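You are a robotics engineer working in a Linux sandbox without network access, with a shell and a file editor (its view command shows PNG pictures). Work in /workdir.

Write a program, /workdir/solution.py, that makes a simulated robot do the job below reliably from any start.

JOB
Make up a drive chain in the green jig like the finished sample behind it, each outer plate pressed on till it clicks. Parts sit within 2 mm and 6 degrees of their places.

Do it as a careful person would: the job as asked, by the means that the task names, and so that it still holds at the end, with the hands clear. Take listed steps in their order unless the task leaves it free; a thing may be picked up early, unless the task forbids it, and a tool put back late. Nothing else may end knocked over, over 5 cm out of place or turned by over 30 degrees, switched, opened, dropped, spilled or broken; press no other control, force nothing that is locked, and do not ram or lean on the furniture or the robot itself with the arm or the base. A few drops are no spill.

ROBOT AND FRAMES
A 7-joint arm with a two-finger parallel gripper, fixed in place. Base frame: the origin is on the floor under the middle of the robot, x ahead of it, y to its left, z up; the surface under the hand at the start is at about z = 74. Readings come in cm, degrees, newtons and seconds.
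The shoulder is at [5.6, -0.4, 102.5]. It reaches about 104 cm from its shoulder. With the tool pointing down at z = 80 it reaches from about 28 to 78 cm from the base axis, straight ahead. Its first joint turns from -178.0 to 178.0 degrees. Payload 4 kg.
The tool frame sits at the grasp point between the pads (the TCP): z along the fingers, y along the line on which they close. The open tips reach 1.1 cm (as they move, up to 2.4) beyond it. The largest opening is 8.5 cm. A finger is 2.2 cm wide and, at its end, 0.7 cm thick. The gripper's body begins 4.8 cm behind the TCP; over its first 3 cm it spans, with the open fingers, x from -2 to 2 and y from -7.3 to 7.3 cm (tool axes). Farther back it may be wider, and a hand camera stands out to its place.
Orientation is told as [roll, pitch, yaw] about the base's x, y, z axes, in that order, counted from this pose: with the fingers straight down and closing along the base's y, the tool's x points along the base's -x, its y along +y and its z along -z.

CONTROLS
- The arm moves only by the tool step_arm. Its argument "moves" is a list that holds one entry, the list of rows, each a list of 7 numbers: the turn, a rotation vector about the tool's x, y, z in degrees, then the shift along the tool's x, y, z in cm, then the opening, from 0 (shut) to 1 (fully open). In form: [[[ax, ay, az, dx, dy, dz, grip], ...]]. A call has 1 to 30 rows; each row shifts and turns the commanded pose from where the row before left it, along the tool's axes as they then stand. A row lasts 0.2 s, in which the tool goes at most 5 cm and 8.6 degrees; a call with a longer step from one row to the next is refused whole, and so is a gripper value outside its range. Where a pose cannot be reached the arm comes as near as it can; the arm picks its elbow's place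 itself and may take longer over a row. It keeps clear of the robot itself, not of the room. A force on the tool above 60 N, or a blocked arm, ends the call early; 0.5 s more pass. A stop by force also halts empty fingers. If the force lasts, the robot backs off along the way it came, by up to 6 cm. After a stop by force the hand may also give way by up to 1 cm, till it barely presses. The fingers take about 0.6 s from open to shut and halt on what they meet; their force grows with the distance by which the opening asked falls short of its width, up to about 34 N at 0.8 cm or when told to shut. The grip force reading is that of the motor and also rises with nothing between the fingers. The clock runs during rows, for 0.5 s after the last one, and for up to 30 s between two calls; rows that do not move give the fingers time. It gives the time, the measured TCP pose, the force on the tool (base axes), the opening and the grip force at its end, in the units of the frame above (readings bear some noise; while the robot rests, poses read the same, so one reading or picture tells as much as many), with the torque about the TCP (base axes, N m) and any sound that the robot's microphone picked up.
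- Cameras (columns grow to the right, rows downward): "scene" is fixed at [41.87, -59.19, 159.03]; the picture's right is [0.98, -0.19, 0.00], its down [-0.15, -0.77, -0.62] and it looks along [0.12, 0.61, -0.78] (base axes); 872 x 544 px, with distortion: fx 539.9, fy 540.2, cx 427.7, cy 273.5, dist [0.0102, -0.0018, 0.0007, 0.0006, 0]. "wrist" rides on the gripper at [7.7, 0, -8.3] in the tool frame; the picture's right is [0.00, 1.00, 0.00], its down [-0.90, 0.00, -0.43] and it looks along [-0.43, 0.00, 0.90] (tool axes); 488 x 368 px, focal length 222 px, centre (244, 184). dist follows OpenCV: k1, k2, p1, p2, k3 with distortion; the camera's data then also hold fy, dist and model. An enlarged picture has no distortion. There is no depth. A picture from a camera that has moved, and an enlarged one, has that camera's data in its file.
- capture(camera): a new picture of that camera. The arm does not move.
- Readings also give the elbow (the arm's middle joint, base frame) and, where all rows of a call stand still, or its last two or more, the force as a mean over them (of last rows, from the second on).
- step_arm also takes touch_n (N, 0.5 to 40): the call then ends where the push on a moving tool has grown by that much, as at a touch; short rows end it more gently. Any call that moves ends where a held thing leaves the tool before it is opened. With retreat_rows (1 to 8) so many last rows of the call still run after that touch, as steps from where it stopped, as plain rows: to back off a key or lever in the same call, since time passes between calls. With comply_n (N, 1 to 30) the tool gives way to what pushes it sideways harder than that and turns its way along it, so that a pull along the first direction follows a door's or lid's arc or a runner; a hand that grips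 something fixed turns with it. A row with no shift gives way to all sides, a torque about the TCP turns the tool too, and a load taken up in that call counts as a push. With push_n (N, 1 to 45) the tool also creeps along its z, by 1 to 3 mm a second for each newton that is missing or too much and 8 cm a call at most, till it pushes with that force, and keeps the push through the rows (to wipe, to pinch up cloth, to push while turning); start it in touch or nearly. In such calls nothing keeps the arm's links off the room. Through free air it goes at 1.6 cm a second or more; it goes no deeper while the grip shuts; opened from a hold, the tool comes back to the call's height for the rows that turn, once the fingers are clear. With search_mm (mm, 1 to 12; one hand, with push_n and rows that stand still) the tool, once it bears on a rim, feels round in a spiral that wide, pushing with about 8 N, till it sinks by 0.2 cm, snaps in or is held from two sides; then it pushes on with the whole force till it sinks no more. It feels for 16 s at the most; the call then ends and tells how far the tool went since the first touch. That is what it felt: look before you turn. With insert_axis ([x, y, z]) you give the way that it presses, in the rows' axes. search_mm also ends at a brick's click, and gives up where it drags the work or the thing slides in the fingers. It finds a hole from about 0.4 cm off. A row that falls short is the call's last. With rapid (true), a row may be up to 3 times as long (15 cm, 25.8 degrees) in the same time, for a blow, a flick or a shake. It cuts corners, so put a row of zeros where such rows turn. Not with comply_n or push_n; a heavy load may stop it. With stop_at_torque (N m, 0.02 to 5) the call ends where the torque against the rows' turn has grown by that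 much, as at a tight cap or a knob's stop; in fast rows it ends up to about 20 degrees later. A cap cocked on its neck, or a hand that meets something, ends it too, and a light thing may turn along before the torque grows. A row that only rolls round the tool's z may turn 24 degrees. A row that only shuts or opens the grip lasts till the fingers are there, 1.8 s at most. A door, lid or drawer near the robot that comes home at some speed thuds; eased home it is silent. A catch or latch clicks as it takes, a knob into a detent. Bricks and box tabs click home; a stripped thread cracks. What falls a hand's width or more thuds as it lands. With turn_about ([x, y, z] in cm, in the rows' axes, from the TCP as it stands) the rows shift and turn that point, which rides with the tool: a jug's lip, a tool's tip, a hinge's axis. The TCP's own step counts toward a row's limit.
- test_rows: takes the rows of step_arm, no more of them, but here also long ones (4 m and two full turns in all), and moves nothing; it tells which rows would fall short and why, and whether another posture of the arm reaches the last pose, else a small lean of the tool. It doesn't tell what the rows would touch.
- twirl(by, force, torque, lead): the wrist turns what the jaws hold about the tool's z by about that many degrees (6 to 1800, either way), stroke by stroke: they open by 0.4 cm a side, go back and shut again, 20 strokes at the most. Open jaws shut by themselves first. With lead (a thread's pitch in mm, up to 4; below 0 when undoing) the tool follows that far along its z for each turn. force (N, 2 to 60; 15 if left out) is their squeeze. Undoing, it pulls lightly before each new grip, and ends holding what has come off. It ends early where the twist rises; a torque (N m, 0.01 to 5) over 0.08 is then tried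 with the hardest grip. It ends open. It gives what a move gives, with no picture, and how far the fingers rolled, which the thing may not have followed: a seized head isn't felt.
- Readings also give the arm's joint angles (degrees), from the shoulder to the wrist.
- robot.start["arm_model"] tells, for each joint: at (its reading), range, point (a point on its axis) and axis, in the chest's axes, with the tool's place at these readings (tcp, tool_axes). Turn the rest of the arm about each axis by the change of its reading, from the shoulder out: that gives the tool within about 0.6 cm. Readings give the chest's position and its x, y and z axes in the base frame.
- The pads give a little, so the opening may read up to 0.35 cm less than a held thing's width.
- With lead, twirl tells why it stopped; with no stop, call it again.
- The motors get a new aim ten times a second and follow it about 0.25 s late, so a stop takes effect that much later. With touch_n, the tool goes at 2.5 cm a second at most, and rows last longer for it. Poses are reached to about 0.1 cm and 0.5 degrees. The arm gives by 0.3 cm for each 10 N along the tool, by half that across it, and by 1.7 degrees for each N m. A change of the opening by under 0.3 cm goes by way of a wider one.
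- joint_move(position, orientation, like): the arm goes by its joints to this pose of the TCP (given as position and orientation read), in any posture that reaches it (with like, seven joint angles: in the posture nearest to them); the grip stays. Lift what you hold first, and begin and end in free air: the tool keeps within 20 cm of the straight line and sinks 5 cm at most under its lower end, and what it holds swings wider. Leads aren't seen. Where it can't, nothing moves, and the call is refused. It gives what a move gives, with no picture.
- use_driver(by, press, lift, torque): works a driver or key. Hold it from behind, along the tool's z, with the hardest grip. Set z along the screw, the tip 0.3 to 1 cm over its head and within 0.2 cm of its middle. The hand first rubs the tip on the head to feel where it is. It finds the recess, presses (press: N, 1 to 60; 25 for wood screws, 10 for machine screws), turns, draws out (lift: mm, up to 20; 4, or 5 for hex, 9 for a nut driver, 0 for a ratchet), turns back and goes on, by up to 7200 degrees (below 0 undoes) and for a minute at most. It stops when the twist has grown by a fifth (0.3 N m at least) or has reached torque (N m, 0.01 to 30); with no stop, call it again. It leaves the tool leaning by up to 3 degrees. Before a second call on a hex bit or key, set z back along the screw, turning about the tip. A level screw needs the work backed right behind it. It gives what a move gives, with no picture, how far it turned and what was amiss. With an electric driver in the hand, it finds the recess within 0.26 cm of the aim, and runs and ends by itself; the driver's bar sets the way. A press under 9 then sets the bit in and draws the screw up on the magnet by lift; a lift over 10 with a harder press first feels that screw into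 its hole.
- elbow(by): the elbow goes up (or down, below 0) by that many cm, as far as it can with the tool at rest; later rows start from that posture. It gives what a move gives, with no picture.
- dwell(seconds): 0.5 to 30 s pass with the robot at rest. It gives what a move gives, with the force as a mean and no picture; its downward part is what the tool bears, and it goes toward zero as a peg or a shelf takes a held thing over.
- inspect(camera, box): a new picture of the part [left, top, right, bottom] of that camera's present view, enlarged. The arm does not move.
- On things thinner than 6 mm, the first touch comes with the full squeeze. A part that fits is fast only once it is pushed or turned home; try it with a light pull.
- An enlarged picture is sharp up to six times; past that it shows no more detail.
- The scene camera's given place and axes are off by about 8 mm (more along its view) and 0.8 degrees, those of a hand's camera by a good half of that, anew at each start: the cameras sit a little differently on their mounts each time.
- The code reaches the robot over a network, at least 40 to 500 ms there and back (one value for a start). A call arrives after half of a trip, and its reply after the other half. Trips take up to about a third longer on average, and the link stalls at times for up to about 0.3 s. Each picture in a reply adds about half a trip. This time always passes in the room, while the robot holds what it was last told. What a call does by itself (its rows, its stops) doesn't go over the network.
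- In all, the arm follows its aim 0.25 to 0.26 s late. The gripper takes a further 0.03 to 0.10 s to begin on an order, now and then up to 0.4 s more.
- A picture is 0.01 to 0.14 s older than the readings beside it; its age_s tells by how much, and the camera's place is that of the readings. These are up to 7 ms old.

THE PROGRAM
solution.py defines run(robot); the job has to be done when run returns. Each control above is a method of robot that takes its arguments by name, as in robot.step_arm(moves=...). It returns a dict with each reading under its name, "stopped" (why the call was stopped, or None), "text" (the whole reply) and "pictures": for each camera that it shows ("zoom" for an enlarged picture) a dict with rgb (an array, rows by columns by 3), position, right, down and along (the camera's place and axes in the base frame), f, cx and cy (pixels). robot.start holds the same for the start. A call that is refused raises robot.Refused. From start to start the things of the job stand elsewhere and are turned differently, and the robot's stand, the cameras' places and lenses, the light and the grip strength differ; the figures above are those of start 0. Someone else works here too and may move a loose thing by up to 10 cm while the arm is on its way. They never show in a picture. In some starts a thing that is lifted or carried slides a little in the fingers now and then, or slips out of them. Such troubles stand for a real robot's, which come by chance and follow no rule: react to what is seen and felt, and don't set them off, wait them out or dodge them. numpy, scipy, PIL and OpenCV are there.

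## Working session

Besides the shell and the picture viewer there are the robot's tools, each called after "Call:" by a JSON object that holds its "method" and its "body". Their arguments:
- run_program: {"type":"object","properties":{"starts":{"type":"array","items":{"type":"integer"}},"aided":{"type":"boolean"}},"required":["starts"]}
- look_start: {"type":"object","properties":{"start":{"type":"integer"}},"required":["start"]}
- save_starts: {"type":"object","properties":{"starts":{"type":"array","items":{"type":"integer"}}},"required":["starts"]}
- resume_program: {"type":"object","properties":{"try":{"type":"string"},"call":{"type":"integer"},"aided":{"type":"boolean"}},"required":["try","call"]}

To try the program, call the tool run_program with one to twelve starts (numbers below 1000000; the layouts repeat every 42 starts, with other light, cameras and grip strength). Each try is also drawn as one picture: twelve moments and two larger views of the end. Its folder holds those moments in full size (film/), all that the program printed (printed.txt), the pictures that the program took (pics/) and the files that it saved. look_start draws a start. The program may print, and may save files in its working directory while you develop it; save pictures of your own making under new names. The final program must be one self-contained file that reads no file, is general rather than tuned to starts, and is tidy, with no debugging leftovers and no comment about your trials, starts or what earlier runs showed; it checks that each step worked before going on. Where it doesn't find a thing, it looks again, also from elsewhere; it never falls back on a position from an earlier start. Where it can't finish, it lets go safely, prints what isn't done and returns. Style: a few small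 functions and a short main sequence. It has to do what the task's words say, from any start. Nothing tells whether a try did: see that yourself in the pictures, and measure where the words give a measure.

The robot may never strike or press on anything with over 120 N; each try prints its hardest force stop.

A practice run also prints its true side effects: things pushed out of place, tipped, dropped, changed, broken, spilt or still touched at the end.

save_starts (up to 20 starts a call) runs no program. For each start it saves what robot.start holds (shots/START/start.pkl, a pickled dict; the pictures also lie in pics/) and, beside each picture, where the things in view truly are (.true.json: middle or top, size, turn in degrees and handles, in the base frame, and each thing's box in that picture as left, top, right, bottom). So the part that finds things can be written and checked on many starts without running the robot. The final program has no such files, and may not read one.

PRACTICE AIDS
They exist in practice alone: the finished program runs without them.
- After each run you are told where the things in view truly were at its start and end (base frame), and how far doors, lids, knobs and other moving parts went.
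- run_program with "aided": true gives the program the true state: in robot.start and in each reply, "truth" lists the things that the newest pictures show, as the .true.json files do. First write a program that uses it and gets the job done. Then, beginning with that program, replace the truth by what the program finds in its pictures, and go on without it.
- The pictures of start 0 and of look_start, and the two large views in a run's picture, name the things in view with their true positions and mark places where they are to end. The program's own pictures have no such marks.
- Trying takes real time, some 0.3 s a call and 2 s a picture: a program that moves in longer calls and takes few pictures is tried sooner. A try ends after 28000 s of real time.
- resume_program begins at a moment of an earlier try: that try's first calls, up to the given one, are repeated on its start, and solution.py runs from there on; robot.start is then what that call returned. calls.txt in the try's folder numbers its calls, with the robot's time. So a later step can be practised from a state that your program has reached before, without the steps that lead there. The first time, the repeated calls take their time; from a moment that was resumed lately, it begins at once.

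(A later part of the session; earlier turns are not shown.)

View /workdir/runs/003_start0/film.png

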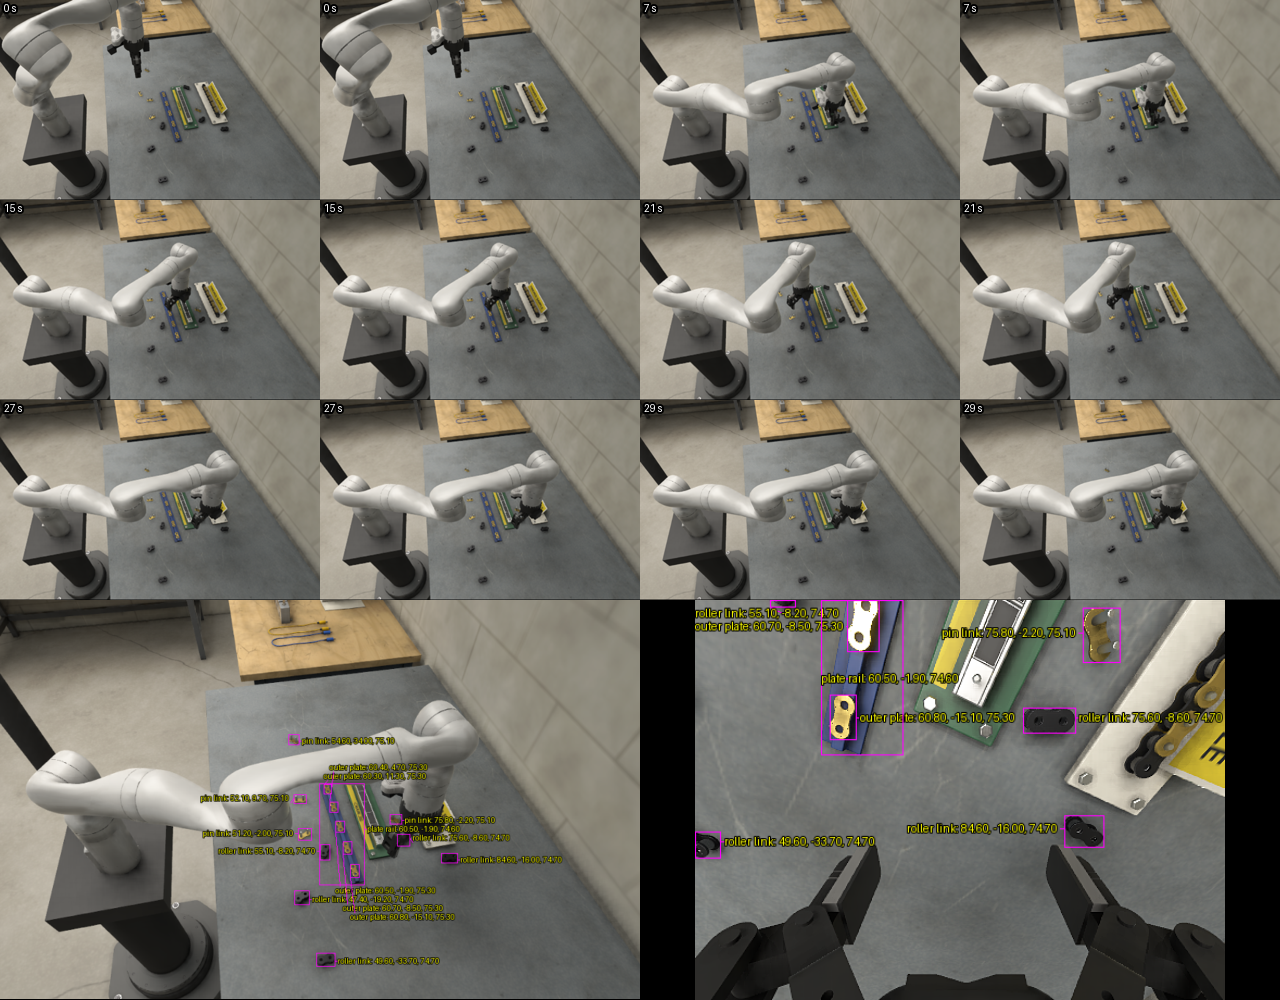

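```bash
cd /workdir; cat > mont.py <<'EOF'
import sys, cv2, numpy as np
def mont(files, out, cols=3, scale=1.0):
    ims=[]
    for f in files:
        im=cv2.imread(f) if isinstance(f,str) else f
        if scale!=1: im=cv2.resize(im,None,fx=scale,fy=scale,interpolation=cv2.INTER_CUBIC)
        im=im.copy()
        if isinstance(f,str): cv2.putText(im,f.split('/')[-1],(4,14),0,0.5,(0,0,255),1)
        ims.append(im)
    h=max(i.shape[0] for i in ims); w=max(i.shape[1] for i in ims)
    rows=(len(ims)+cols-1)//cols
    M=np.zeros((rows*h,cols*w,3),np.uint8)
    for k,i in enumerate(ims): M[k//cols*h:k//cols*h+i.shape[0],k%cols*w:k%cols*w+i.shape[1]]=i
    cv2.imwrite(out,M)
if __name__=='__main__':
    mont(sys.argv[4:],sys.argv[1],int(sys.argv[2]),float(sys.argv[3]))
EOF
P=runs/003_start0/pics; python3 mont.py v/a.png 2 1.6 $P/002_wrist.png $P/004_zoom.png $P/005_zoom.png $P/009_zoom.png;  python3 mont.py v/b.png 3 1.1 $P/013_zoom.png $P/016_wrist.png $P/017_zoom.png $P/019_wrist.png $P/020_zoom.png $P/023_wrist.png $P/026_wrist.png $P/027_zoom.png $P/032_zoom.png
```

```text
(no output)
```

View /workdir/v/a.png

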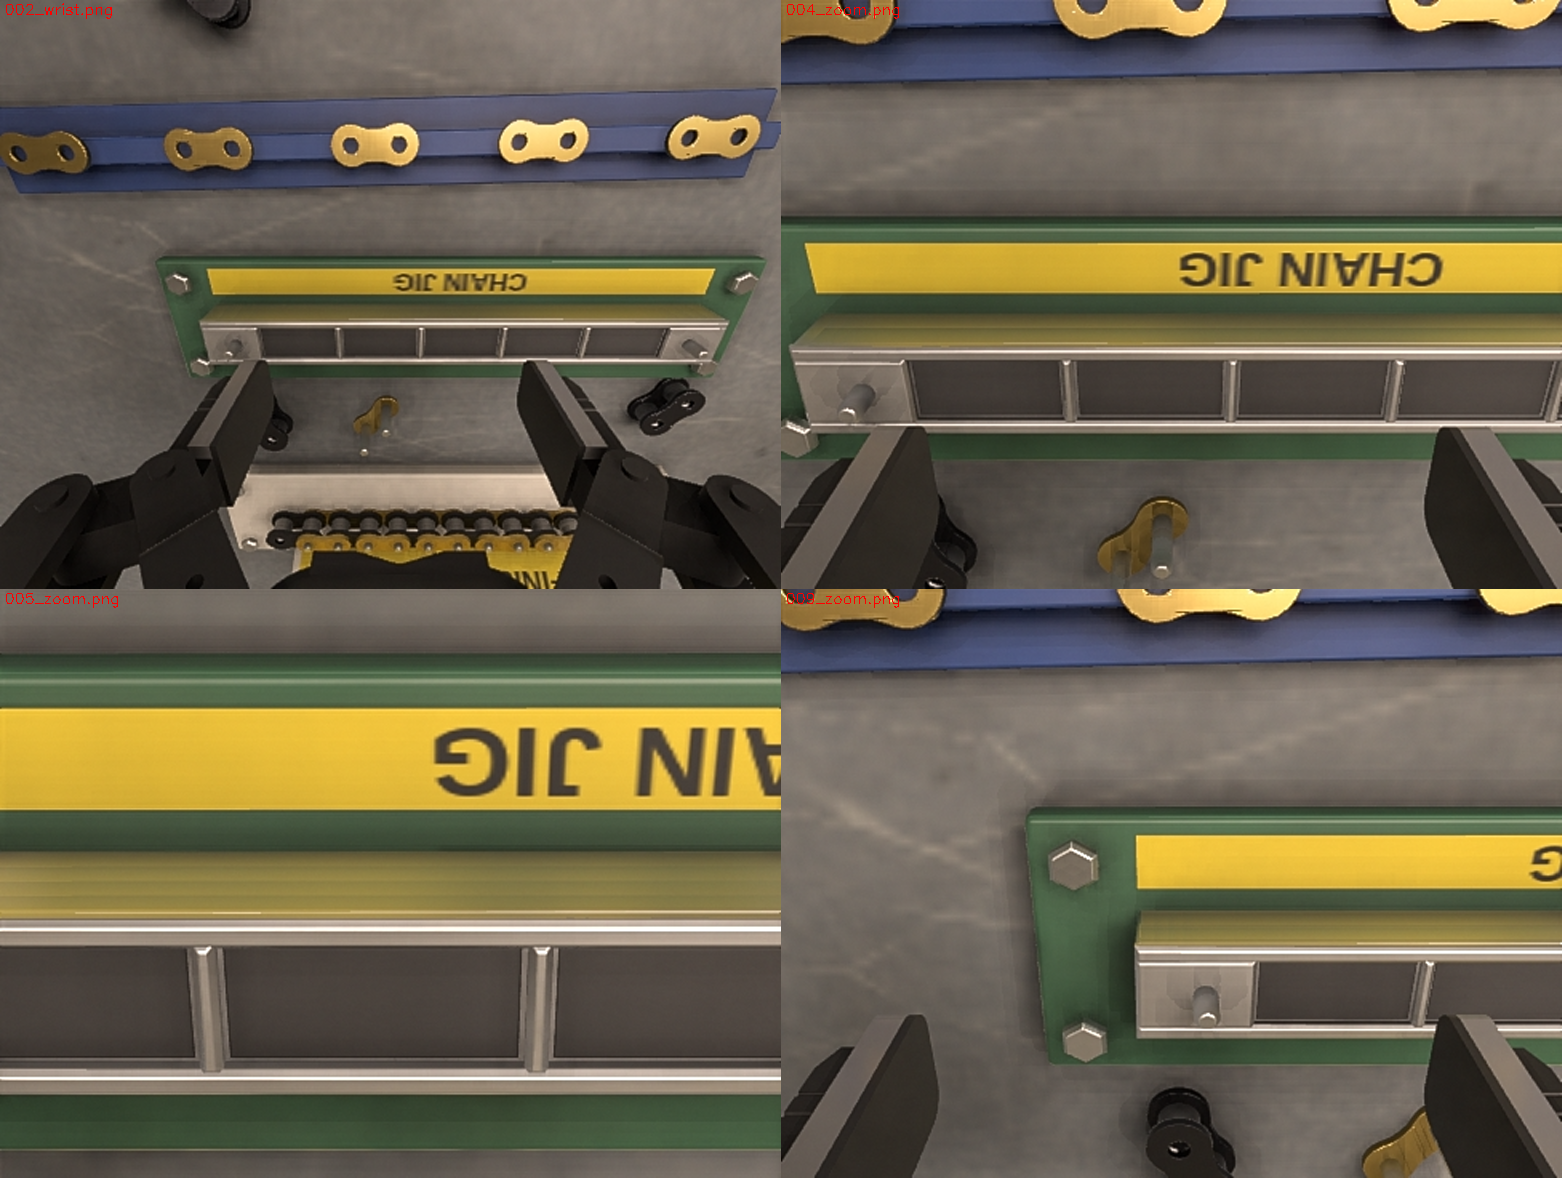

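View /workdir/v/b.png

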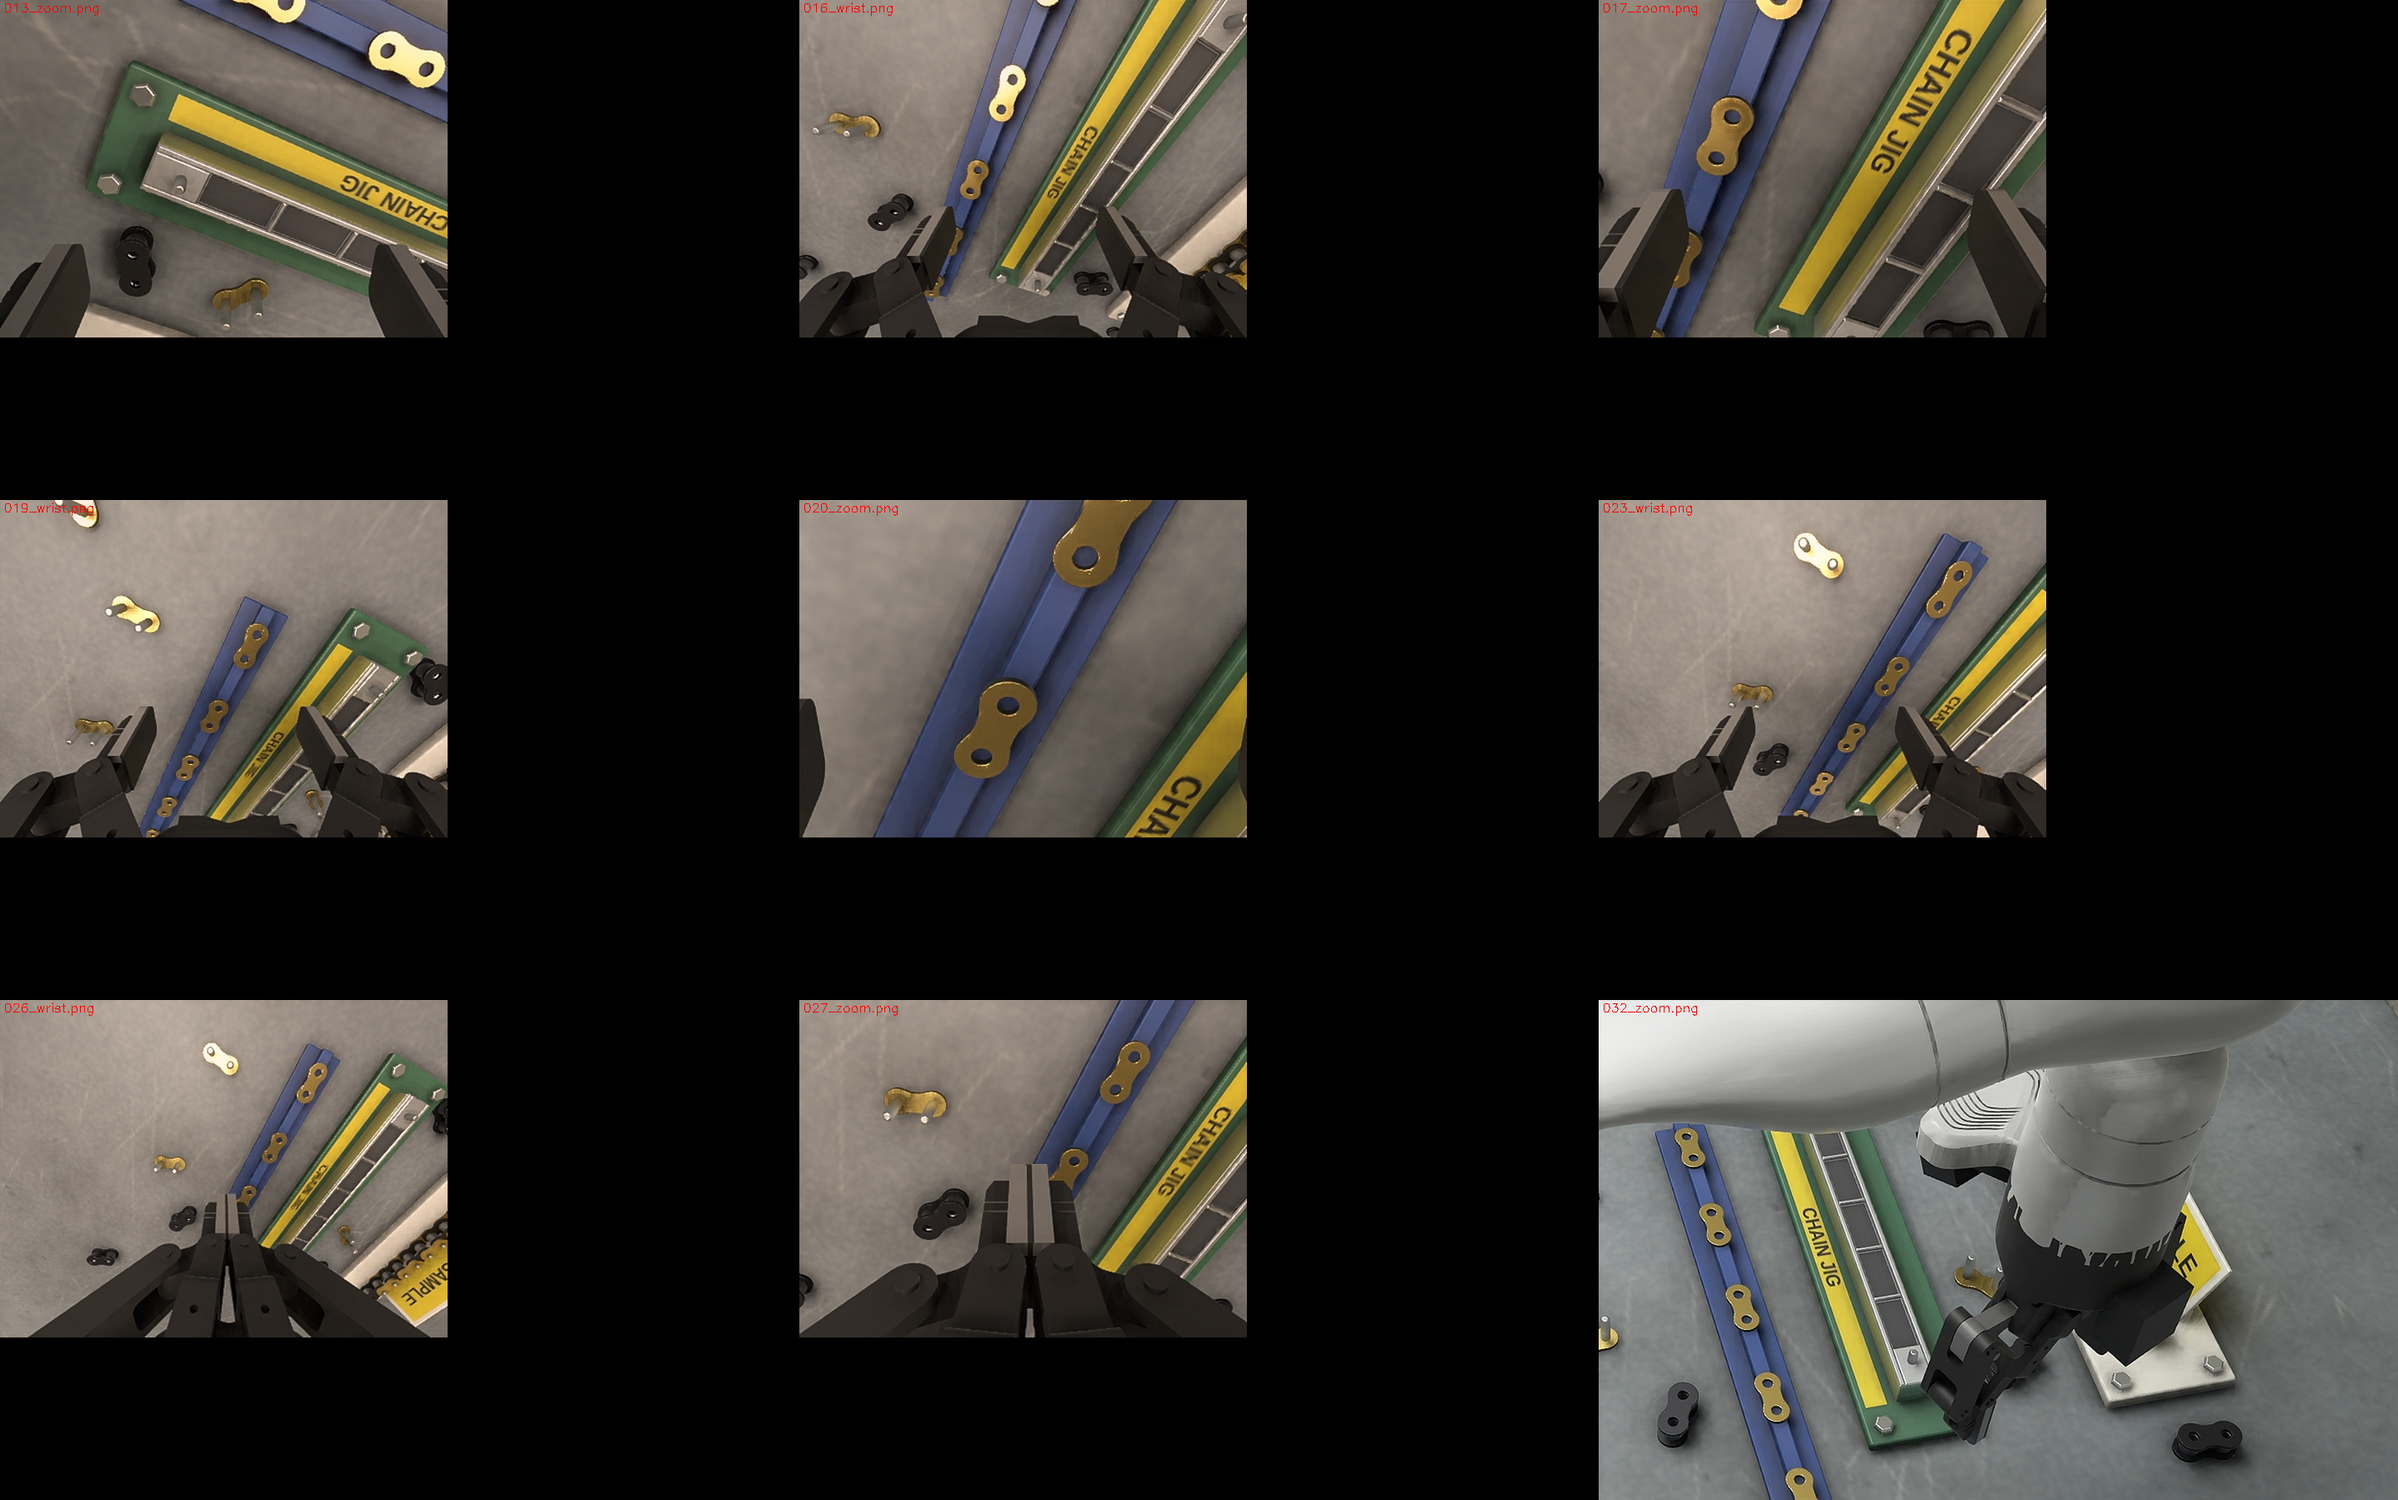

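```bash
cd /workdir; python3 -c "
import pickle, cv2, numpy as np, json
from scipy.spatial.transform import Rotation as Rot
R0=np.diag([-1.,1,-1])
allp=[]
for s in range(40):
    d=pickle.load(open(f'shots/{s}/start.pkl','rb'))
    w=d['pictures']['wrist']
    R=Rot.from_euler('xyz',d['orientation'],degrees=True).as_matrix()@R0
    t=json.load(open(f'shots/{s}/pics/000_scene.true.json'))['things']
    pl=np.array([x['centre'] for x in t if x['name']=='outer plate']); oth=np.array([x['centre'] for x in t if 'link' in x['name']])
    dd=np.linalg.norm(oth[:,None,:2]-oth[None,:,:2],axis=2)+np.eye(len(oth))*99
    r=np.linalg.norm(oth[:,:2]-[5.6,0],axis=1)
    print(s,np.round(R.T@(w['position']-d['position']),2),np.round(R.T@w['along'],3),w['f'],w['rgb'].shape[:2],w.get('dist'),'rail',pl.mean(0).round(1),[x['yaw'] for x in t if x['name']=='outer plate'][0],'x',oth[:,0].min(),oth[:,0].max(),'y',oth[:,1].min(),oth[:,1].max(),'r',r.min().round(),r.max().round(),'mind',dd.min().round(1),len(t), [round(a) for a in d['joint angles']], d['arm_model']['point'][1])
"
```

```text
0 [ 7.72 -0.01 -8.35] [-0.429 -0.001  0.903] 221.7 (368, 488) None rail [60.5 -1.9 75.3] -89.0 x 47.4 84.6 y -33.7 34.0 r 45.0 81.0 mind 6.4 16 [-46, 44, -96, 89, 44, 95, 133] [5.61, -0.37, 0.0]
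1 [ 7.66  0.03 -8.37] [-0.431 -0.001  0.902] 221.7 (368, 488) None rail [57.8  5.  75.3] -91.0 x 44.3 71.5 y -23.6 43.8 r 42.0 71.0 mind 5.5 16 [0, 27, 35, 75, -15, 82, -146] [6.0, -0.54, 0.0]
2 [ 7.68 -0.03 -8.35] [-0.431 -0.001  0.902] 221.7 (368, 488) None rail [56.7 34.3 75.3] -84.0 x 35.6 85.3 y -0.5 62.5 r 35.0 81.0 mind 9.1 16 [71, 6, 0, 92, 0, 82, 109] [6.51, -0.18, 0.0]
3 [ 7.7  -0.05 -8.36] [-0.431  0.     0.902] 221.7 (368, 488) None rail [55.2  0.5 75.3] -101.0 x 41.8 83.9 y -34.3 30.8 r 36.0 80.0 mind 6.7 16 [-36, 23, -63, 86, 20, 83, 152] [5.69, -0.44, 0.0]
4 [ 7.68 -0.03 -8.3 ] [-0.431  0.001  0.902] 221.7 (368, 488) None rail [54.6 18.9 75.3] -93.0 x 42.2 76.4 y -11.7 50.5 r 37.0 72.0 mind 7.4 16 [34, 26, -6, 70, 3, 84, 140] [6.3, -0.45, 0.0]
5 [ 7.69 -0.05 -8.35] [-0.43  -0.001  0.903] 221.7 (368, 488) None rail [59.5 12.  75.3] -90.0 x 42.0 77.0 y -21.7 44.2 r 37.0 77.0 mind 6.7 16 [2, 19, -38, 94, 12, 71, 138] [6.01, -0.54, 0.0]
6 [ 7.66  0.03 -8.35] [-0.432 -0.     0.902] 221.7 (368, 488) None rail [59.4  8.9 75.3] -90.0 x 48.1 88.6 y -25.2 52.4 r 43.0 86.0 mind 8.3 16 [-37, 27, -63, 91, 24, 78, 150] [5.68, -0.43, 0.0]
7 [ 7.69  0.03 -8.32] [-0.43  -0.001  0.903] 221.7 (368, 488) None rail [60.1 -6.1 75.3] -77.0 x 48.1 82.9 y -32.3 29.2 r 44.0 84.0 mind 5.5 16 [-23, 18, -54, 84, 14, 86, 149] [5.79, -0.5, 0.0]
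8 [ 7.66  0.01 -8.35] [-0.431 -0.     0.902] 221.7 (368, 488) None rail [58.7  3.1 75.3] -95.0 x 54.4 89.7 y -25.5 42.6 r 55.0 86.0 mind 7.3 16 [16, 27, -24, 72, 11, 83, 141] [6.15, -0.52, 0.0]
9 [ 7.71 -0.01 -8.35] [-0.428  0.002  0.904] 221.7 (368, 488) None rail [52.8 14.9 75.3] -90.0 x 40.4 84.0 y -18.5 47.3 r 36.0 81.0 mind 7.8 16 [118, -44, 81, 92, 44, 95, 144] [6.47, 0.26, 0.0]
10 [ 7.66 -0.05 -8.35] [-0.43  -0.001  0.903] 221.7 (368, 488) None rail [57.   3.  75.3] -84.0 x 50.2 87.3 y -23.5 42.0 r 50.0 83.0 mind 6.5 16 [28, 24, -16, 84, 7, 73, 136] [6.25, -0.48, 0.0]
11 [ 7.71  0.01 -8.32] [-0.431  0.001  0.902] 221.7 (368, 488) None rail [61.   2.9 75.3] -95.0 x 46.0 87.4 y -27.6 34.9 r 41.0 86.0 mind 5.6 16 [13, 15, -26, 85, 7, 81, 140] [6.12, -0.52, 0.0]
12 [ 7.64 -0.04 -8.34] [-0.432  0.     0.902] 221.7 (368, 488) None rail [59.6 21.2 75.3] -81.0 x 45.7 91.6 y -21.1 45.1 r 43.0 87.0 mind 6.8 16 [17, 24, -23, 72, 9, 85, 142] [6.15, -0.52, 0.0]
13 [ 7.73  0.01 -8.31] [-0.43   0.001  0.903] 221.7 (368, 488) None rail [56.4  6.7 75.3] -98.0 x 39.3 78.8 y -23.7 41.9 r 34.0 74.0 mind 5.8 16 [9, 15, 35, 93, -9, 75, -152] [6.08, -0.53, 0.0]
14 [ 7.68 -0.02 -8.3 ] [-0.43  -0.     0.903] 221.7 (368, 488) None rail [62.   1.7 75.3] -94.0 x 40.2 80.3 y -34.7 30.0 r 38.0 77.0 mind 6.7 16 [-40, 20, 4, 87, -2, 73, -135] [5.65, -0.41, 0.0]
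15 [ 7.68  0.04 -8.35] [-0.431  0.001  0.902] 221.7 (368, 488) None rail [60.6  9.2 75.3] -89.0 x 47.6 79.1 y -14.7 44.7 r 50.0 83.0 mind 5.7 16 [-25, 24, -63, 90, 22, 79, 140] [5.77, -0.49, 0.0]
16 [ 7.71 -0.02 -8.34] [-0.431 -0.001  0.902] 221.7 (368, 488) None rail [59.5 -3.  75.3] -90.0 x 45.8 84.3 y -41.0 26.2 r 40.0 83.0 mind 8.4 16 [54, 35, 93, 87, -35, 94, -143] [6.43, -0.32, 0.0]
17 [ 7.66 -0.01 -8.36] [-0.429 -0.001  0.903] 221.7 (368, 488) None rail [63.1  9.2 75.3] -89.0 x 51.7 89.7 y -23.2 47.2 r 46.0 91.0 mind 8.0 16 [-3, 11, -40, 92, 7, 80, 142] [5.97, -0.54, 0.0]
18 [ 7.66  0.05 -8.34] [-0.431 -0.001  0.902] 221.7 (368, 488) None rail [55.9  5.6 75.3] -90.0 x 39.6 77.7 y -28.7 36.2 r 36.0 79.0 mind 6.2 16 [-32, 26, -73, 82, 25, 90, 141] [5.72, -0.46, 0.0]
19 [ 7.71  0.03 -8.37] [-0.429 -0.     0.903] 221.7 (368, 488) None rail [51.9 -3.6 75.3] -96.0 x 42.9 82.0 y -40.0 19.4 r 40.0 79.0 mind 6.3 16 [38, 14, -7, 81, 2, 84, 135] [6.33, -0.42, 0.0]
20 [ 7.64  0.03 -8.35] [-0.428  0.001  0.904] 221.7 (368, 488) None rail [ 26.6 -55.3  75.3] -138.0 x 10.1 63.1 y -76.2 -30.0 r 41.0 77.0 mind 6.9 16 [-55, 17, 21, 79, -6, 85, -104] [5.56, -0.31, 0.0]
21 [ 7.73 -0.01 -8.32] [-0.431  0.     0.902] 221.7 (368, 488) None rail [54.6  8.9 75.3] -103.0 x 42.7 77.5 y -25.5 43.0 r 37.0 81.0 mind 9.8 16 [-1, 14, 36, 84, -8, 84, -143] [5.99, -0.54, 0.0]
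22 [ 7.7   0.02 -8.33] [-0.43   0.001  0.903] 221.7 (368, 488) None rail [60.2  4.4 75.3] -87.0 x 50.5 82.2 y -20.1 39.9 r 47.0 83.0 mind 6.2 16 [9, 19, 30, 82, -10, 81, -159] [6.09, -0.53, 0.0]
23 [ 7.69 -0.01 -8.33] [-0.431  0.001  0.902] 221.7 (368, 488) None rail [54.4 -1.  75.3] -96.0 x 41.3 72.4 y -37.1 27.9 r 38.0 75.0 mind 6.7 16 [0, 13, -35, 98, 8, 72, 143] [6.0, -0.54, 0.0]
24 [ 7.68  0.03 -8.37] [-0.43   0.     0.903] 221.7 (368, 488) None rail [59.3 11.4 75.3] -90.0 x 49.7 81.3 y -17.2 36.6 r 45.0 84.0 mind 7.9 16 [-26, 24, -59, 84, 20, 84, 147] [5.77, -0.48, 0.0]
25 [ 7.71  0.01 -8.33] [-0.43  -0.001  0.903] 221.7 (368, 488) None rail [52.1 17.9 75.3] -90.0 x 44.5 77.4 y -22.5 40.4 r 39.0 77.0 mind 6.8 16 [0, 25, 42, 79, -16, 82, -139] [6.0, -0.54, 0.0]
26 [ 7.65  0.   -8.36] [-0.43  -0.     0.903] 221.7 (368, 488) None rail [54.9 -0.1 75.3] -89.0 x 45.1 71.4 y -24.4 35.5 r 40.0 70.0 mind 6.8 16 [18, 15, -22, 101, 6, 65, 138] [6.17, -0.51, 0.0]
27 [ 7.72 -0.03 -8.34] [-0.43   0.     0.903] 221.7 (368, 488) None rail [56.8 -8.1 75.3] -86.0 x 43.3 75.1 y -32.1 36.9 r 42.0 79.0 mind 9.0 16 [-16, 23, -51, 95, 19, 71, 141] [5.85, -0.52, 0.0]
28 [ 7.67 -0.03 -8.35] [-0.431  0.001  0.902] 221.7 (368, 488) None rail [54.8  4.8 75.3] -90.0 x 45.8 76.9 y -34.8 35.2 r 40.0 77.0 mind 9.1 16 [-24, 25, -62, 92, 22, 77, 139] [5.78, -0.49, 0.0]
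29 [ 7.71 -0.05 -8.35] [-0.428  0.001  0.904] 221.7 (368, 488) None rail [56.9 19.3 75.3] -93.0 x 44.3 80.5 y -19.7 43.7 r 41.0 83.0 mind 6.4 16 [2, 28, 40, 79, -18, 79, -142] [6.02, -0.54, 0.0]
30 [ 7.68 -0.02 -8.39] [-0.431 -0.     0.902] 221.7 (368, 488) None rail [54.1 16.  75.3] -80.0 x 38.1 75.1 y -23.0 32.9 r 36.0 77.0 mind 5.7 16 [-18, 27, 29, 75, -13, 81, -134] [5.84, -0.51, 0.0]
31 [ 7.71 -0.02 -8.34] [-0.432 -0.     0.902] 221.7 (368, 488) None rail [ 28.1 -52.4  75.3] -132.0 x 2.6 63.8 y -82.7 -31.2 r 41.0 83.0 mind 6.2 16 [-92, 19, 20, 79, -6, 84, -69] [5.46, 0.02, 0.0]
32 [ 7.69 -0.02 -8.38] [-0.43   0.     0.903] 221.7 (368, 488) None rail [57.3 19.1 75.3] -98.0 x 40.1 78.2 y -21.1 46.3 r 36.0 83.0 mind 5.5 16 [7, 29, 42, 79, -19, 79, -144] [6.06, -0.53, 0.0]
33 [ 7.63  0.05 -8.35] [-0.43   0.002  0.903] 221.7 (368, 488) None rail [56.5 26.7 75.3] -99.0 x 36.7 85.1 y -4.1 58.5 r 42.0 81.0 mind 8.6 16 [17, 19, 40, 91, -13, 74, -156] [6.16, -0.51, 0.0]
34 [ 7.69 -0.01 -8.35] [-0.43  -0.001  0.903] 221.7 (368, 488) None rail [59.6 -7.2 75.3] -90.0 x 42.4 83.0 y -23.1 30.4 r 39.0 83.0 mind 7.5 16 [-1, 14, 36, 85, -8, 84, -142] [5.99, -0.54, 0.0]
35 [ 7.66 -0.03 -8.37] [-0.428  0.001  0.904] 221.7 (368, 488) None rail [54.5 12.  75.3] -90.0 x 35.1 76.5 y -24.4 37.6 r 40.0 80.0 mind 8.1 16 [-18, 25, -51, 92, 20, 72, 144] [5.83, -0.51, 0.0]
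36 [ 7.69  0.04 -8.36] [-0.43  -0.     0.903] 221.7 (368, 488) None rail [61.3 -2.4 75.3] -93.0 x 49.3 84.1 y -26.0 40.0 r 45.0 83.0 mind 7.1 16 [-2, 12, 20, 85, -4, 84, -157] [5.98, -0.54, 0.0]
37 [ 7.69 -0.02 -8.35] [-0.43  -0.001  0.903] 221.7 (368, 488) None rail [54.4  7.  75.3] -92.0 x 43.7 79.2 y -21.1 42.8 r 38.0 77.0 mind 5.7 16 [-31, 36, -66, 77, 33, 87, 148] [5.72, -0.46, 0.0]
38 [ 7.68  0.01 -8.33] [-0.43  -0.     0.903] 221.7 (368, 488) None rail [61.6  0.9 75.3] -94.0 x 42.9 78.9 y -14.8 40.9 r 39.0 79.0 mind 5.6 16 [-3, 19, -38, 92, 12, 73, 143] [5.97, -0.54, 0.0]
39 [ 7.65  0.02 -8.34] [-0.431  0.     0.902] 221.7 (368, 488) None rail [55.4 12.1 75.3] -89.0 x 36.2 75.7 y -25.7 22.3 r 34.0 73.0 mind 8.7 16 [-39, 14, 4, 84, -1, 82, -136] [5.66, -0.42, 0.0]
```

```bash
cd /workdir; cat > cam.py <<'EOF'
import numpy as np, cv2, json, pickle
def project(c, P):
    P=np.asarray(P,float)-np.asarray(c['position']); 
    x,y,z=P@np.asarray(c['right']),P@np.asarray(c['down']),P@np.asarray(c['along'])
    x=x/z;y=y/z
    if c.get('dist') is not None:
        k1,k2,p1,p2,k3=c['dist']; r2=x*x+y*y; k=1+k1*r2+k2*r2**2+k3*r2**3
        x,y=x*k+2*p1*x*y+p2*(r2+2*x*x), y*k+p1*(r2+2*y*y)+2*p2*x*y
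    return np.stack([c['f']*x+c['cx'],c.get('fy',c['f'])*y+c['cy']],-1)
def ortho(c,x0,x1,y0,y1,z,res):
    xs=np.arange(x0,x1,res); ys=np.arange(y0,y1,res)
    X,Y=np.meshgrid(xs,ys,indexing='ij')
    uv=project(c,np.stack([X,Y,np.full_like(X,z)],-1)).astype(np.float32)-0.5
    return cv2.remap(c['rgb'],uv[...,0],uv[...,1],cv2.INTER_LINEAR)
def load(path):
    c=json.load(open(path+'.json')); c['rgb']=cv2.imread(path+'.png')[:,:,::-1].copy(); return c
EOF
python3 -c "
from cam import *
from mont import mont
ims=[]
for s in range(40):
    d=pickle.load(open(f'shots/{s}/start.pkl','rb'))
    c=d['pictures']['scene']
    o=ortho(c,0,110,-95,75,74.5,0.25)
    f=o.astype(float)
    g=((f[...,1]-f[...,0])>0.22*f[...,1]+4)&((f[...,1]-f[...,2])>0.1*f[...,1]+2)
    g=cv2.morphologyEx(g.astype(np.uint8),cv2.MORPH_CLOSE,np.ones((15,15)))
    n,l,st,ce=cv2.connectedComponentsWithStats(g)
    t=json.load(open(f'shots/{s}/pics/000_scene.true.json'))['things']
    pl=np.array([x['centre'] for x in t if x['name']=='outer plate']).mean(0)
    cands=[k for k in range(1,n) if np.hypot(ce[k][1]*.25-pl[0],ce[k][0]*.25-95-pl[1])<25]
    k=max(cands,key=lambda k:st[k,4])
    r=cv2.minAreaRect(np.argwhere(l==k).astype(np.float32)*0.25+np.float32([0,-95]))
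    ang=r[2] if r[1][0]>r[1][1] else r[2]+90
    u=np.array([np.cos(np.radians(ang)),np.sin(np.radians(ang))])
    print(s,np.round(r[0],1),np.round(sorted(r[1]),1),round(ang,1),'r ends',[round(np.linalg.norm(np.array(r[0])+k*9.5*u-[6,0]),1) for k in (-1,1)])
    if s in (2,6,12,17,20,31,33,8): ims.append(o[:,:,::-1])
mont(ims,'v/a.png',3,0.8)
"
```

```text
0 [68.   0.6] [ 6.5 28.2] 90.0 r ends [np.float64(62.6), np.float64(62.8)]
1 [63.2  7.1] [ 6.8 28.3] 89.4 r ends [np.float64(57.2), np.float64(59.7)]
2 [62.8 36.6] [ 6.5 28.2] 90.0 r ends [np.float64(62.9), np.float64(73.1)]
3 [65.1  3.4] [ 6.2 28.2] 90.0 r ends [np.float64(59.4), np.float64(60.5)]Traceback (most recent call last):
  File "<string>", line 16, in <module>
    k=max(cands,key=lambda k:st[k,4])
ValueError: max() iterable argument is empty
```

View /workdir/v/a.png

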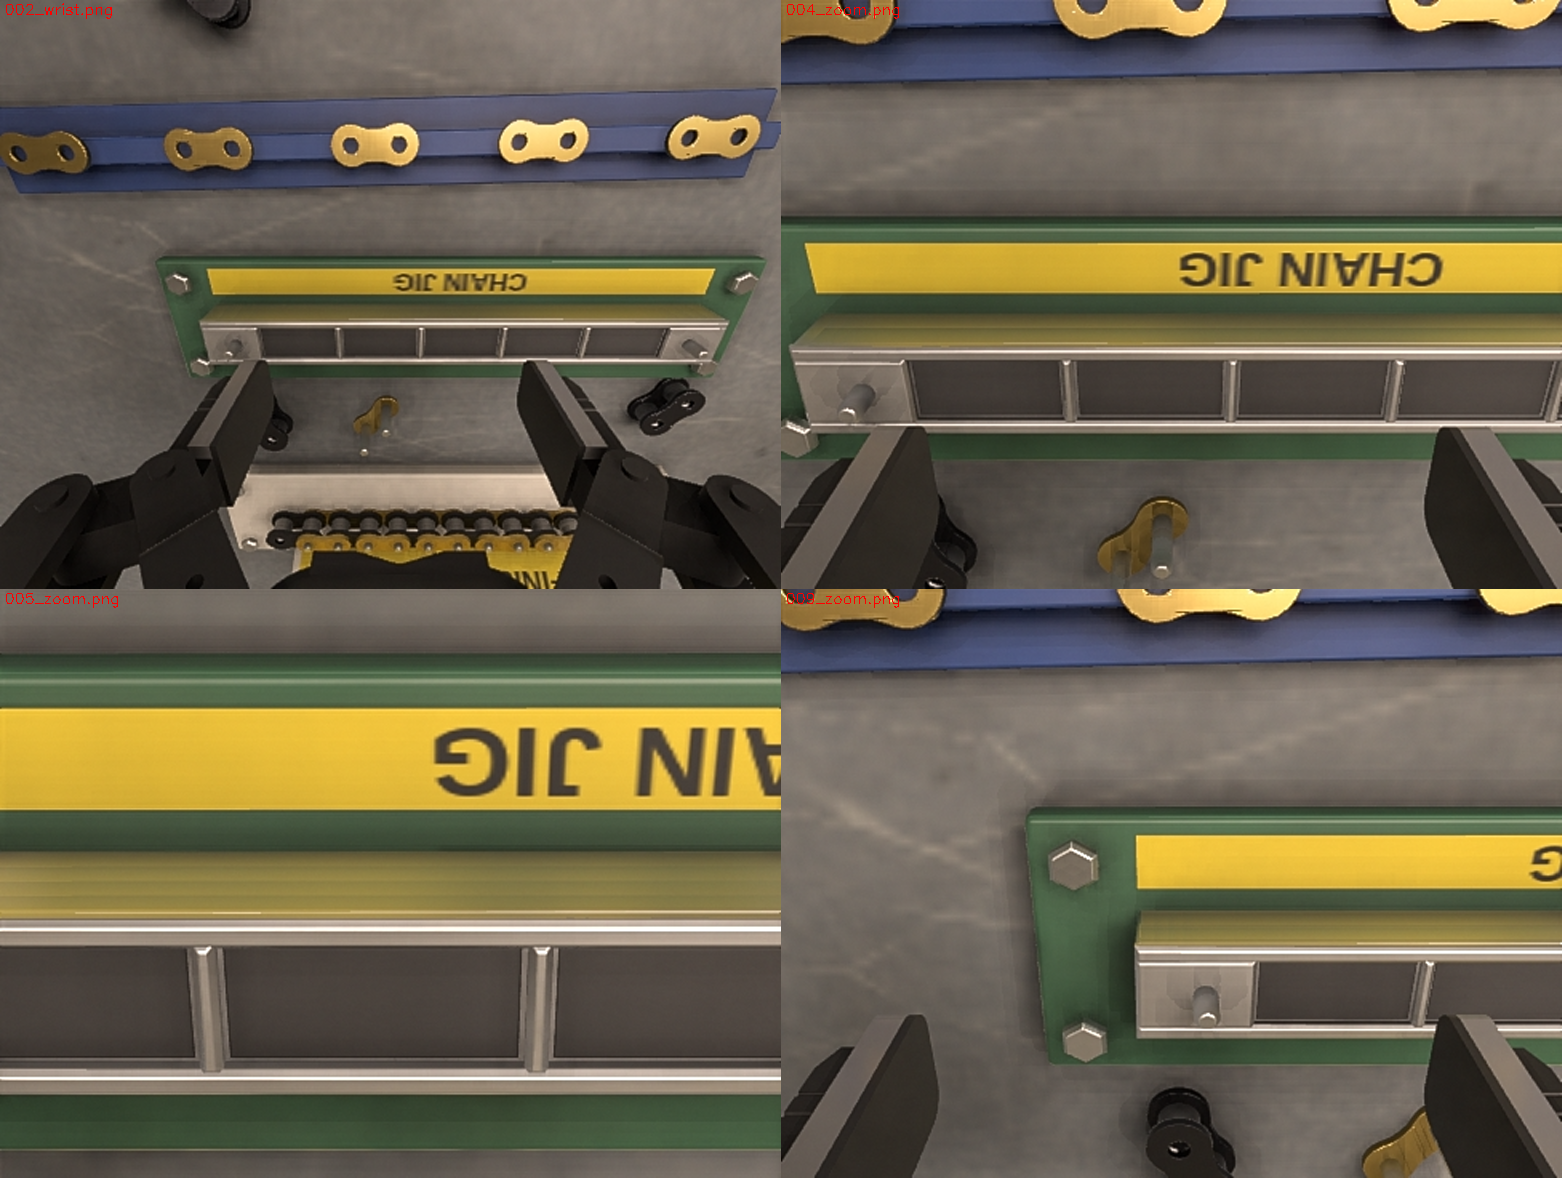

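```bash
cd /workdir; python3 -c "
from cam import *
from mont import mont
ims=[]
for s in range(40):
    d=pickle.load(open(f'shots/{s}/start.pkl','rb'))
    t=json.load(open(f'shots/{s}/pics/000_scene.true.json'))['things']
    pl=np.array([x['centre'] for x in t if x['name']=='outer plate']).mean(0)
    out=[]
    for cn in ('scene','wrist'):
        c=d['pictures'][cn]
        o=ortho(c,0,110,-95,75,74.5,0.25)
        f=o.astype(float)
        ref=np.median(f[int(pl[0]*4)-60:int(pl[0]*4)+60,int((pl[1]+95)*4)-80:int((pl[1]+95)*4)+80].reshape(-1,3),0)
        f=f/ref
        g=((f[...,1]-f[...,0])>0.18*f[...,1]+.02)&((f[...,1]-f[...,2])>0.08*f[...,1]+.01)
        g=cv2.morphologyEx(g.astype(np.uint8),cv2.MORPH_CLOSE,np.ones((15,15)))
        n,l,st,ce=cv2.connectedComponentsWithStats(g)
        cands=[k for k in range(1,n) if np.hypot(ce[k][1]*.25-pl[0],ce[k][0]*.25-95-pl[1])<25]
        if cn=='scene' and s in (2,12,17,20,31,33): ims.append(o[:,:,::-1])
        if not cands: continue
        k=max(cands,key=lambda k:st[k,4])
        r=cv2.minAreaRect(np.argwhere(l==k).astype(np.float32)*0.25+np.float32([0,-95]))
        ang=r[2] if r[1][0]>r[1][1] else r[2]+90
        u=np.array([np.cos(np.radians(ang)),np.sin(np.radians(ang))])
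        out.append(f'{cn} {np.round(r[0],1)} {np.round(sorted(r[1]),1)} {ang:.1f} r {max(np.linalg.norm(np.array(r[0])+k*9.5*u-[6,0]) for k in (-1,1)):.1f}')
    print(s,*out)
mont(ims,'v/a.png',3,0.7)
"
```

```text
0 scene [67.9  0.6] [ 6.8 28.3] 91.1 r 62.7 wrist [ 68.8 -11. ] [2.  5.5] 180.0 r 73.1
1 scene [63.2  7.1] [ 7.  28.8] 90.0 r 59.6 wrist [64.8  7.2] [ 7.  29.5] 90.0 r 61.1
2 scene [62.7 37. ] [ 6.7 29. ] 90.5 r 73.3 wrist [64.1 23.5] [1.7 5.9] 173.7 r 71.2
3 scene [65.   3.9] [ 7.  29.8] 90.0 r 60.5 wrist [63.6  2.5] [ 6.4 28.5] 90.5 r 58.7
4 scene [67.8 12.1] [ 4.3 16.9] 74.3 r 67.8 wrist [64.8 22.6] [ 7.  18.2] 90.0 r 67.0
5 scene [69.8 12.6] [ 6.5 28.2] 90.0 r 67.5 wrist [68.2 15. ] [ 6.3 22.8] 86.4 r 67.4
6 scene [68.8 15.1] [ 6.5 27.8] 90.0 r 67.4 wrist [70.  -1.4] [2.2 7. ] 180.0 r 73.5
7 scene [68.7 -2.7] [ 7. 29.] 88.9 r 63.7 wrist [68.8 10.3] [2.2 6.6] 176.6 r 72.9
8 scene [69.6 -1.1] [ 4.7 17.4] 88.2 r 64.5 wrist [69.2 14.6] [ 6.3 13.4] 91.4 r 67.5
9 scene [65.7 11.6] [ 5.1 27.4] 84.2 r 64.2 wrist [63.7 11.4] [ 7.1 28.8] 90.6 r 61.2
10 scene [64.9  5.3] [ 6.8 29.8] 91.1 r 60.6 wrist [64.6  7. ] [ 6.8 28.5] 90.0 r 60.9
11 scene [70.6  1.1] [ 2.7 28.7] 90.0 r 65.5 wrist [68.2 15.6] [2.2 6. ] 180.0 r 73.4
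12 scene [68.2 11.4] [ 6.5 28.8] 90.0 r 65.7 wrist [70.1 24.6] [2.6 7.1] 174.0 r 77.3
13 scene [64.1  6.4] [ 6.8 29.2] 90.0 r 60.3 wrist [64.1 -5.6] [2.8 6.8] 180.0 r 67.9
14 scene [69.8  2.4] [ 6.9 29.3] 89.5 r 65.0 wrist [66.8 15.8] [1.6 4.1] 16.7 r 72.3
15 scene [68.4 10.8] [ 6.8 29. ] 90.0 r 65.6 wrist [68.5  2.4] [5.5 8.8] 90.0 r 63.6
16 scene [69.5 -0.4] [ 7.2 29.8] 90.6 r 64.4 wrist [69.1 -9. ] [ 6.8 17.5] 90.0 r 65.8
17 scene [70.9 11.2] [ 6.3 29.8] 98.7 r 66.7 wrist [69.1 25.2] [2.  5.2] 180.0 r 76.9
18 scene [64.7 13.6] [ 7.3 29.3] 91.1 r 62.9 wrist [64.5 12.1] [ 7.  28.8] 90.0 r 62.4
19 scene [63.6 -3.9] [ 7.2 28.8] 90.0 r 59.2 wrist [64.   9.4] [2.2 6.5] 0.0 r 68.1
20 scene [ 38.2 -54.7] [ 7.2 29.7] 45.0 r 66.5 wrist [ 36.2 -53.6] [ 6.9 28.5] 45.5 r 64.8
21 scene [65.8  6.5] [ 3.9 26.8] 87.3 r 62.4 wrist [64.2 -2.9] [7.  7.8] 90.0 r 59.6
22 scene [68.3  2.1] [ 6.9 29.3] 89.5 r 63.5 wrist [71.7 -2.3] [ 5.9 21.4] 72.7 r 68.9
23 scene [61.9 -5.2] [ 6.7 28.5] 90.0 r 57.8 wrist [64.   6.9] [7.  9.2] 90.0 r 60.3
24 scene [69.6 11.6] [ 6.8 28.8] 90.0 r 67.0 wrist [68.9 11.8] [ 6.8 28.5] 90.0 r 66.4
25 scene [64.8 12. ] [ 6.5 28.5] 90.0 r 62.6 wrist [64.5 12.8] [ 7.  29.5] 90.0 r 62.6
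26 scene [63.4  4.4] [ 6.2 27.8] 90.0 r 59.0 wrist [63.6 15. ] [ 7.2 14. ] 90.0 r 62.6
27 scene [64.8 -2.6] [ 4.5 27.8] 90.0 r 60.0 wrist [63.3  9.9] [3.8 7. ] 12.5 r 67.6
28 scene [64.4  4.9] [ 6.8 29.2] 90.0 r 60.1 wrist [64.1 15.7] [2.2 6.2] 3.6 r 69.5
29 scene [63.2 18.1] [ 6.5 28.8] 90.0 r 63.6 wrist [66.4 10.3] [ 5.6 17.1] 69.4 r 66.5
30 scene [63.8  5.5] [ 7. 29.] 90.0 r 59.7 wrist [66.6 -4. ] [0.2 0.5] 90.0 r 62.1
31 scene [ 36.7 -58.3] [ 3.7 26.1] 42.2 r 68.9 wrist [ 28.8 -60.3] [3.  8.8] 45.0 r 68.9
32 scene [64.2 11.7] [ 7. 29.] 90.0 r 62.0 wrist [64.2 12.5] [ 7. 29.] 88.9 r 62.4
33 scene [64.5 29.6] [ 6.5 28.2] 90.0 r 70.4 wrist [63.6 26.1] [ 6.8 27.2] 90.0 r 67.7
34 scene [69.9  1.7] [ 7.7 29. ] 90.0 r 64.9 wrist [ 68.5 -10.4] [2.8 6.5] 180.0 r 72.7
35 scene [62.4 11.4] [ 6.8 28.8] 90.0 r 60.1 wrist [63.7 12.1] [ 6.9 28. ] 91.1 r 61.4
36 scene [71.4  2.7] [ 4.5 26.5] 89.3 r 66.6 wrist [ 69.4 -10.8] [2.2 6.3] 3.4 r 73.6
37 scene [64.1  8.1] [ 6.8 28.8] 90.0 r 60.7 wrist [63.6  6.2] [ 6.8 29. ] 90.0 r 59.7
38 scene [68.6 12.4] [ 6.9 30.3] 89.5 r 66.4 wrist [66. 17.] [0. 6.] -90.0 r 65.6
39 scene [68.2  1. ] [ 2.5 26. ] 90.0 r 63.1 wrist [ 63.7 -10.7] [2.7 6.6] 8.1 r 67.7
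```

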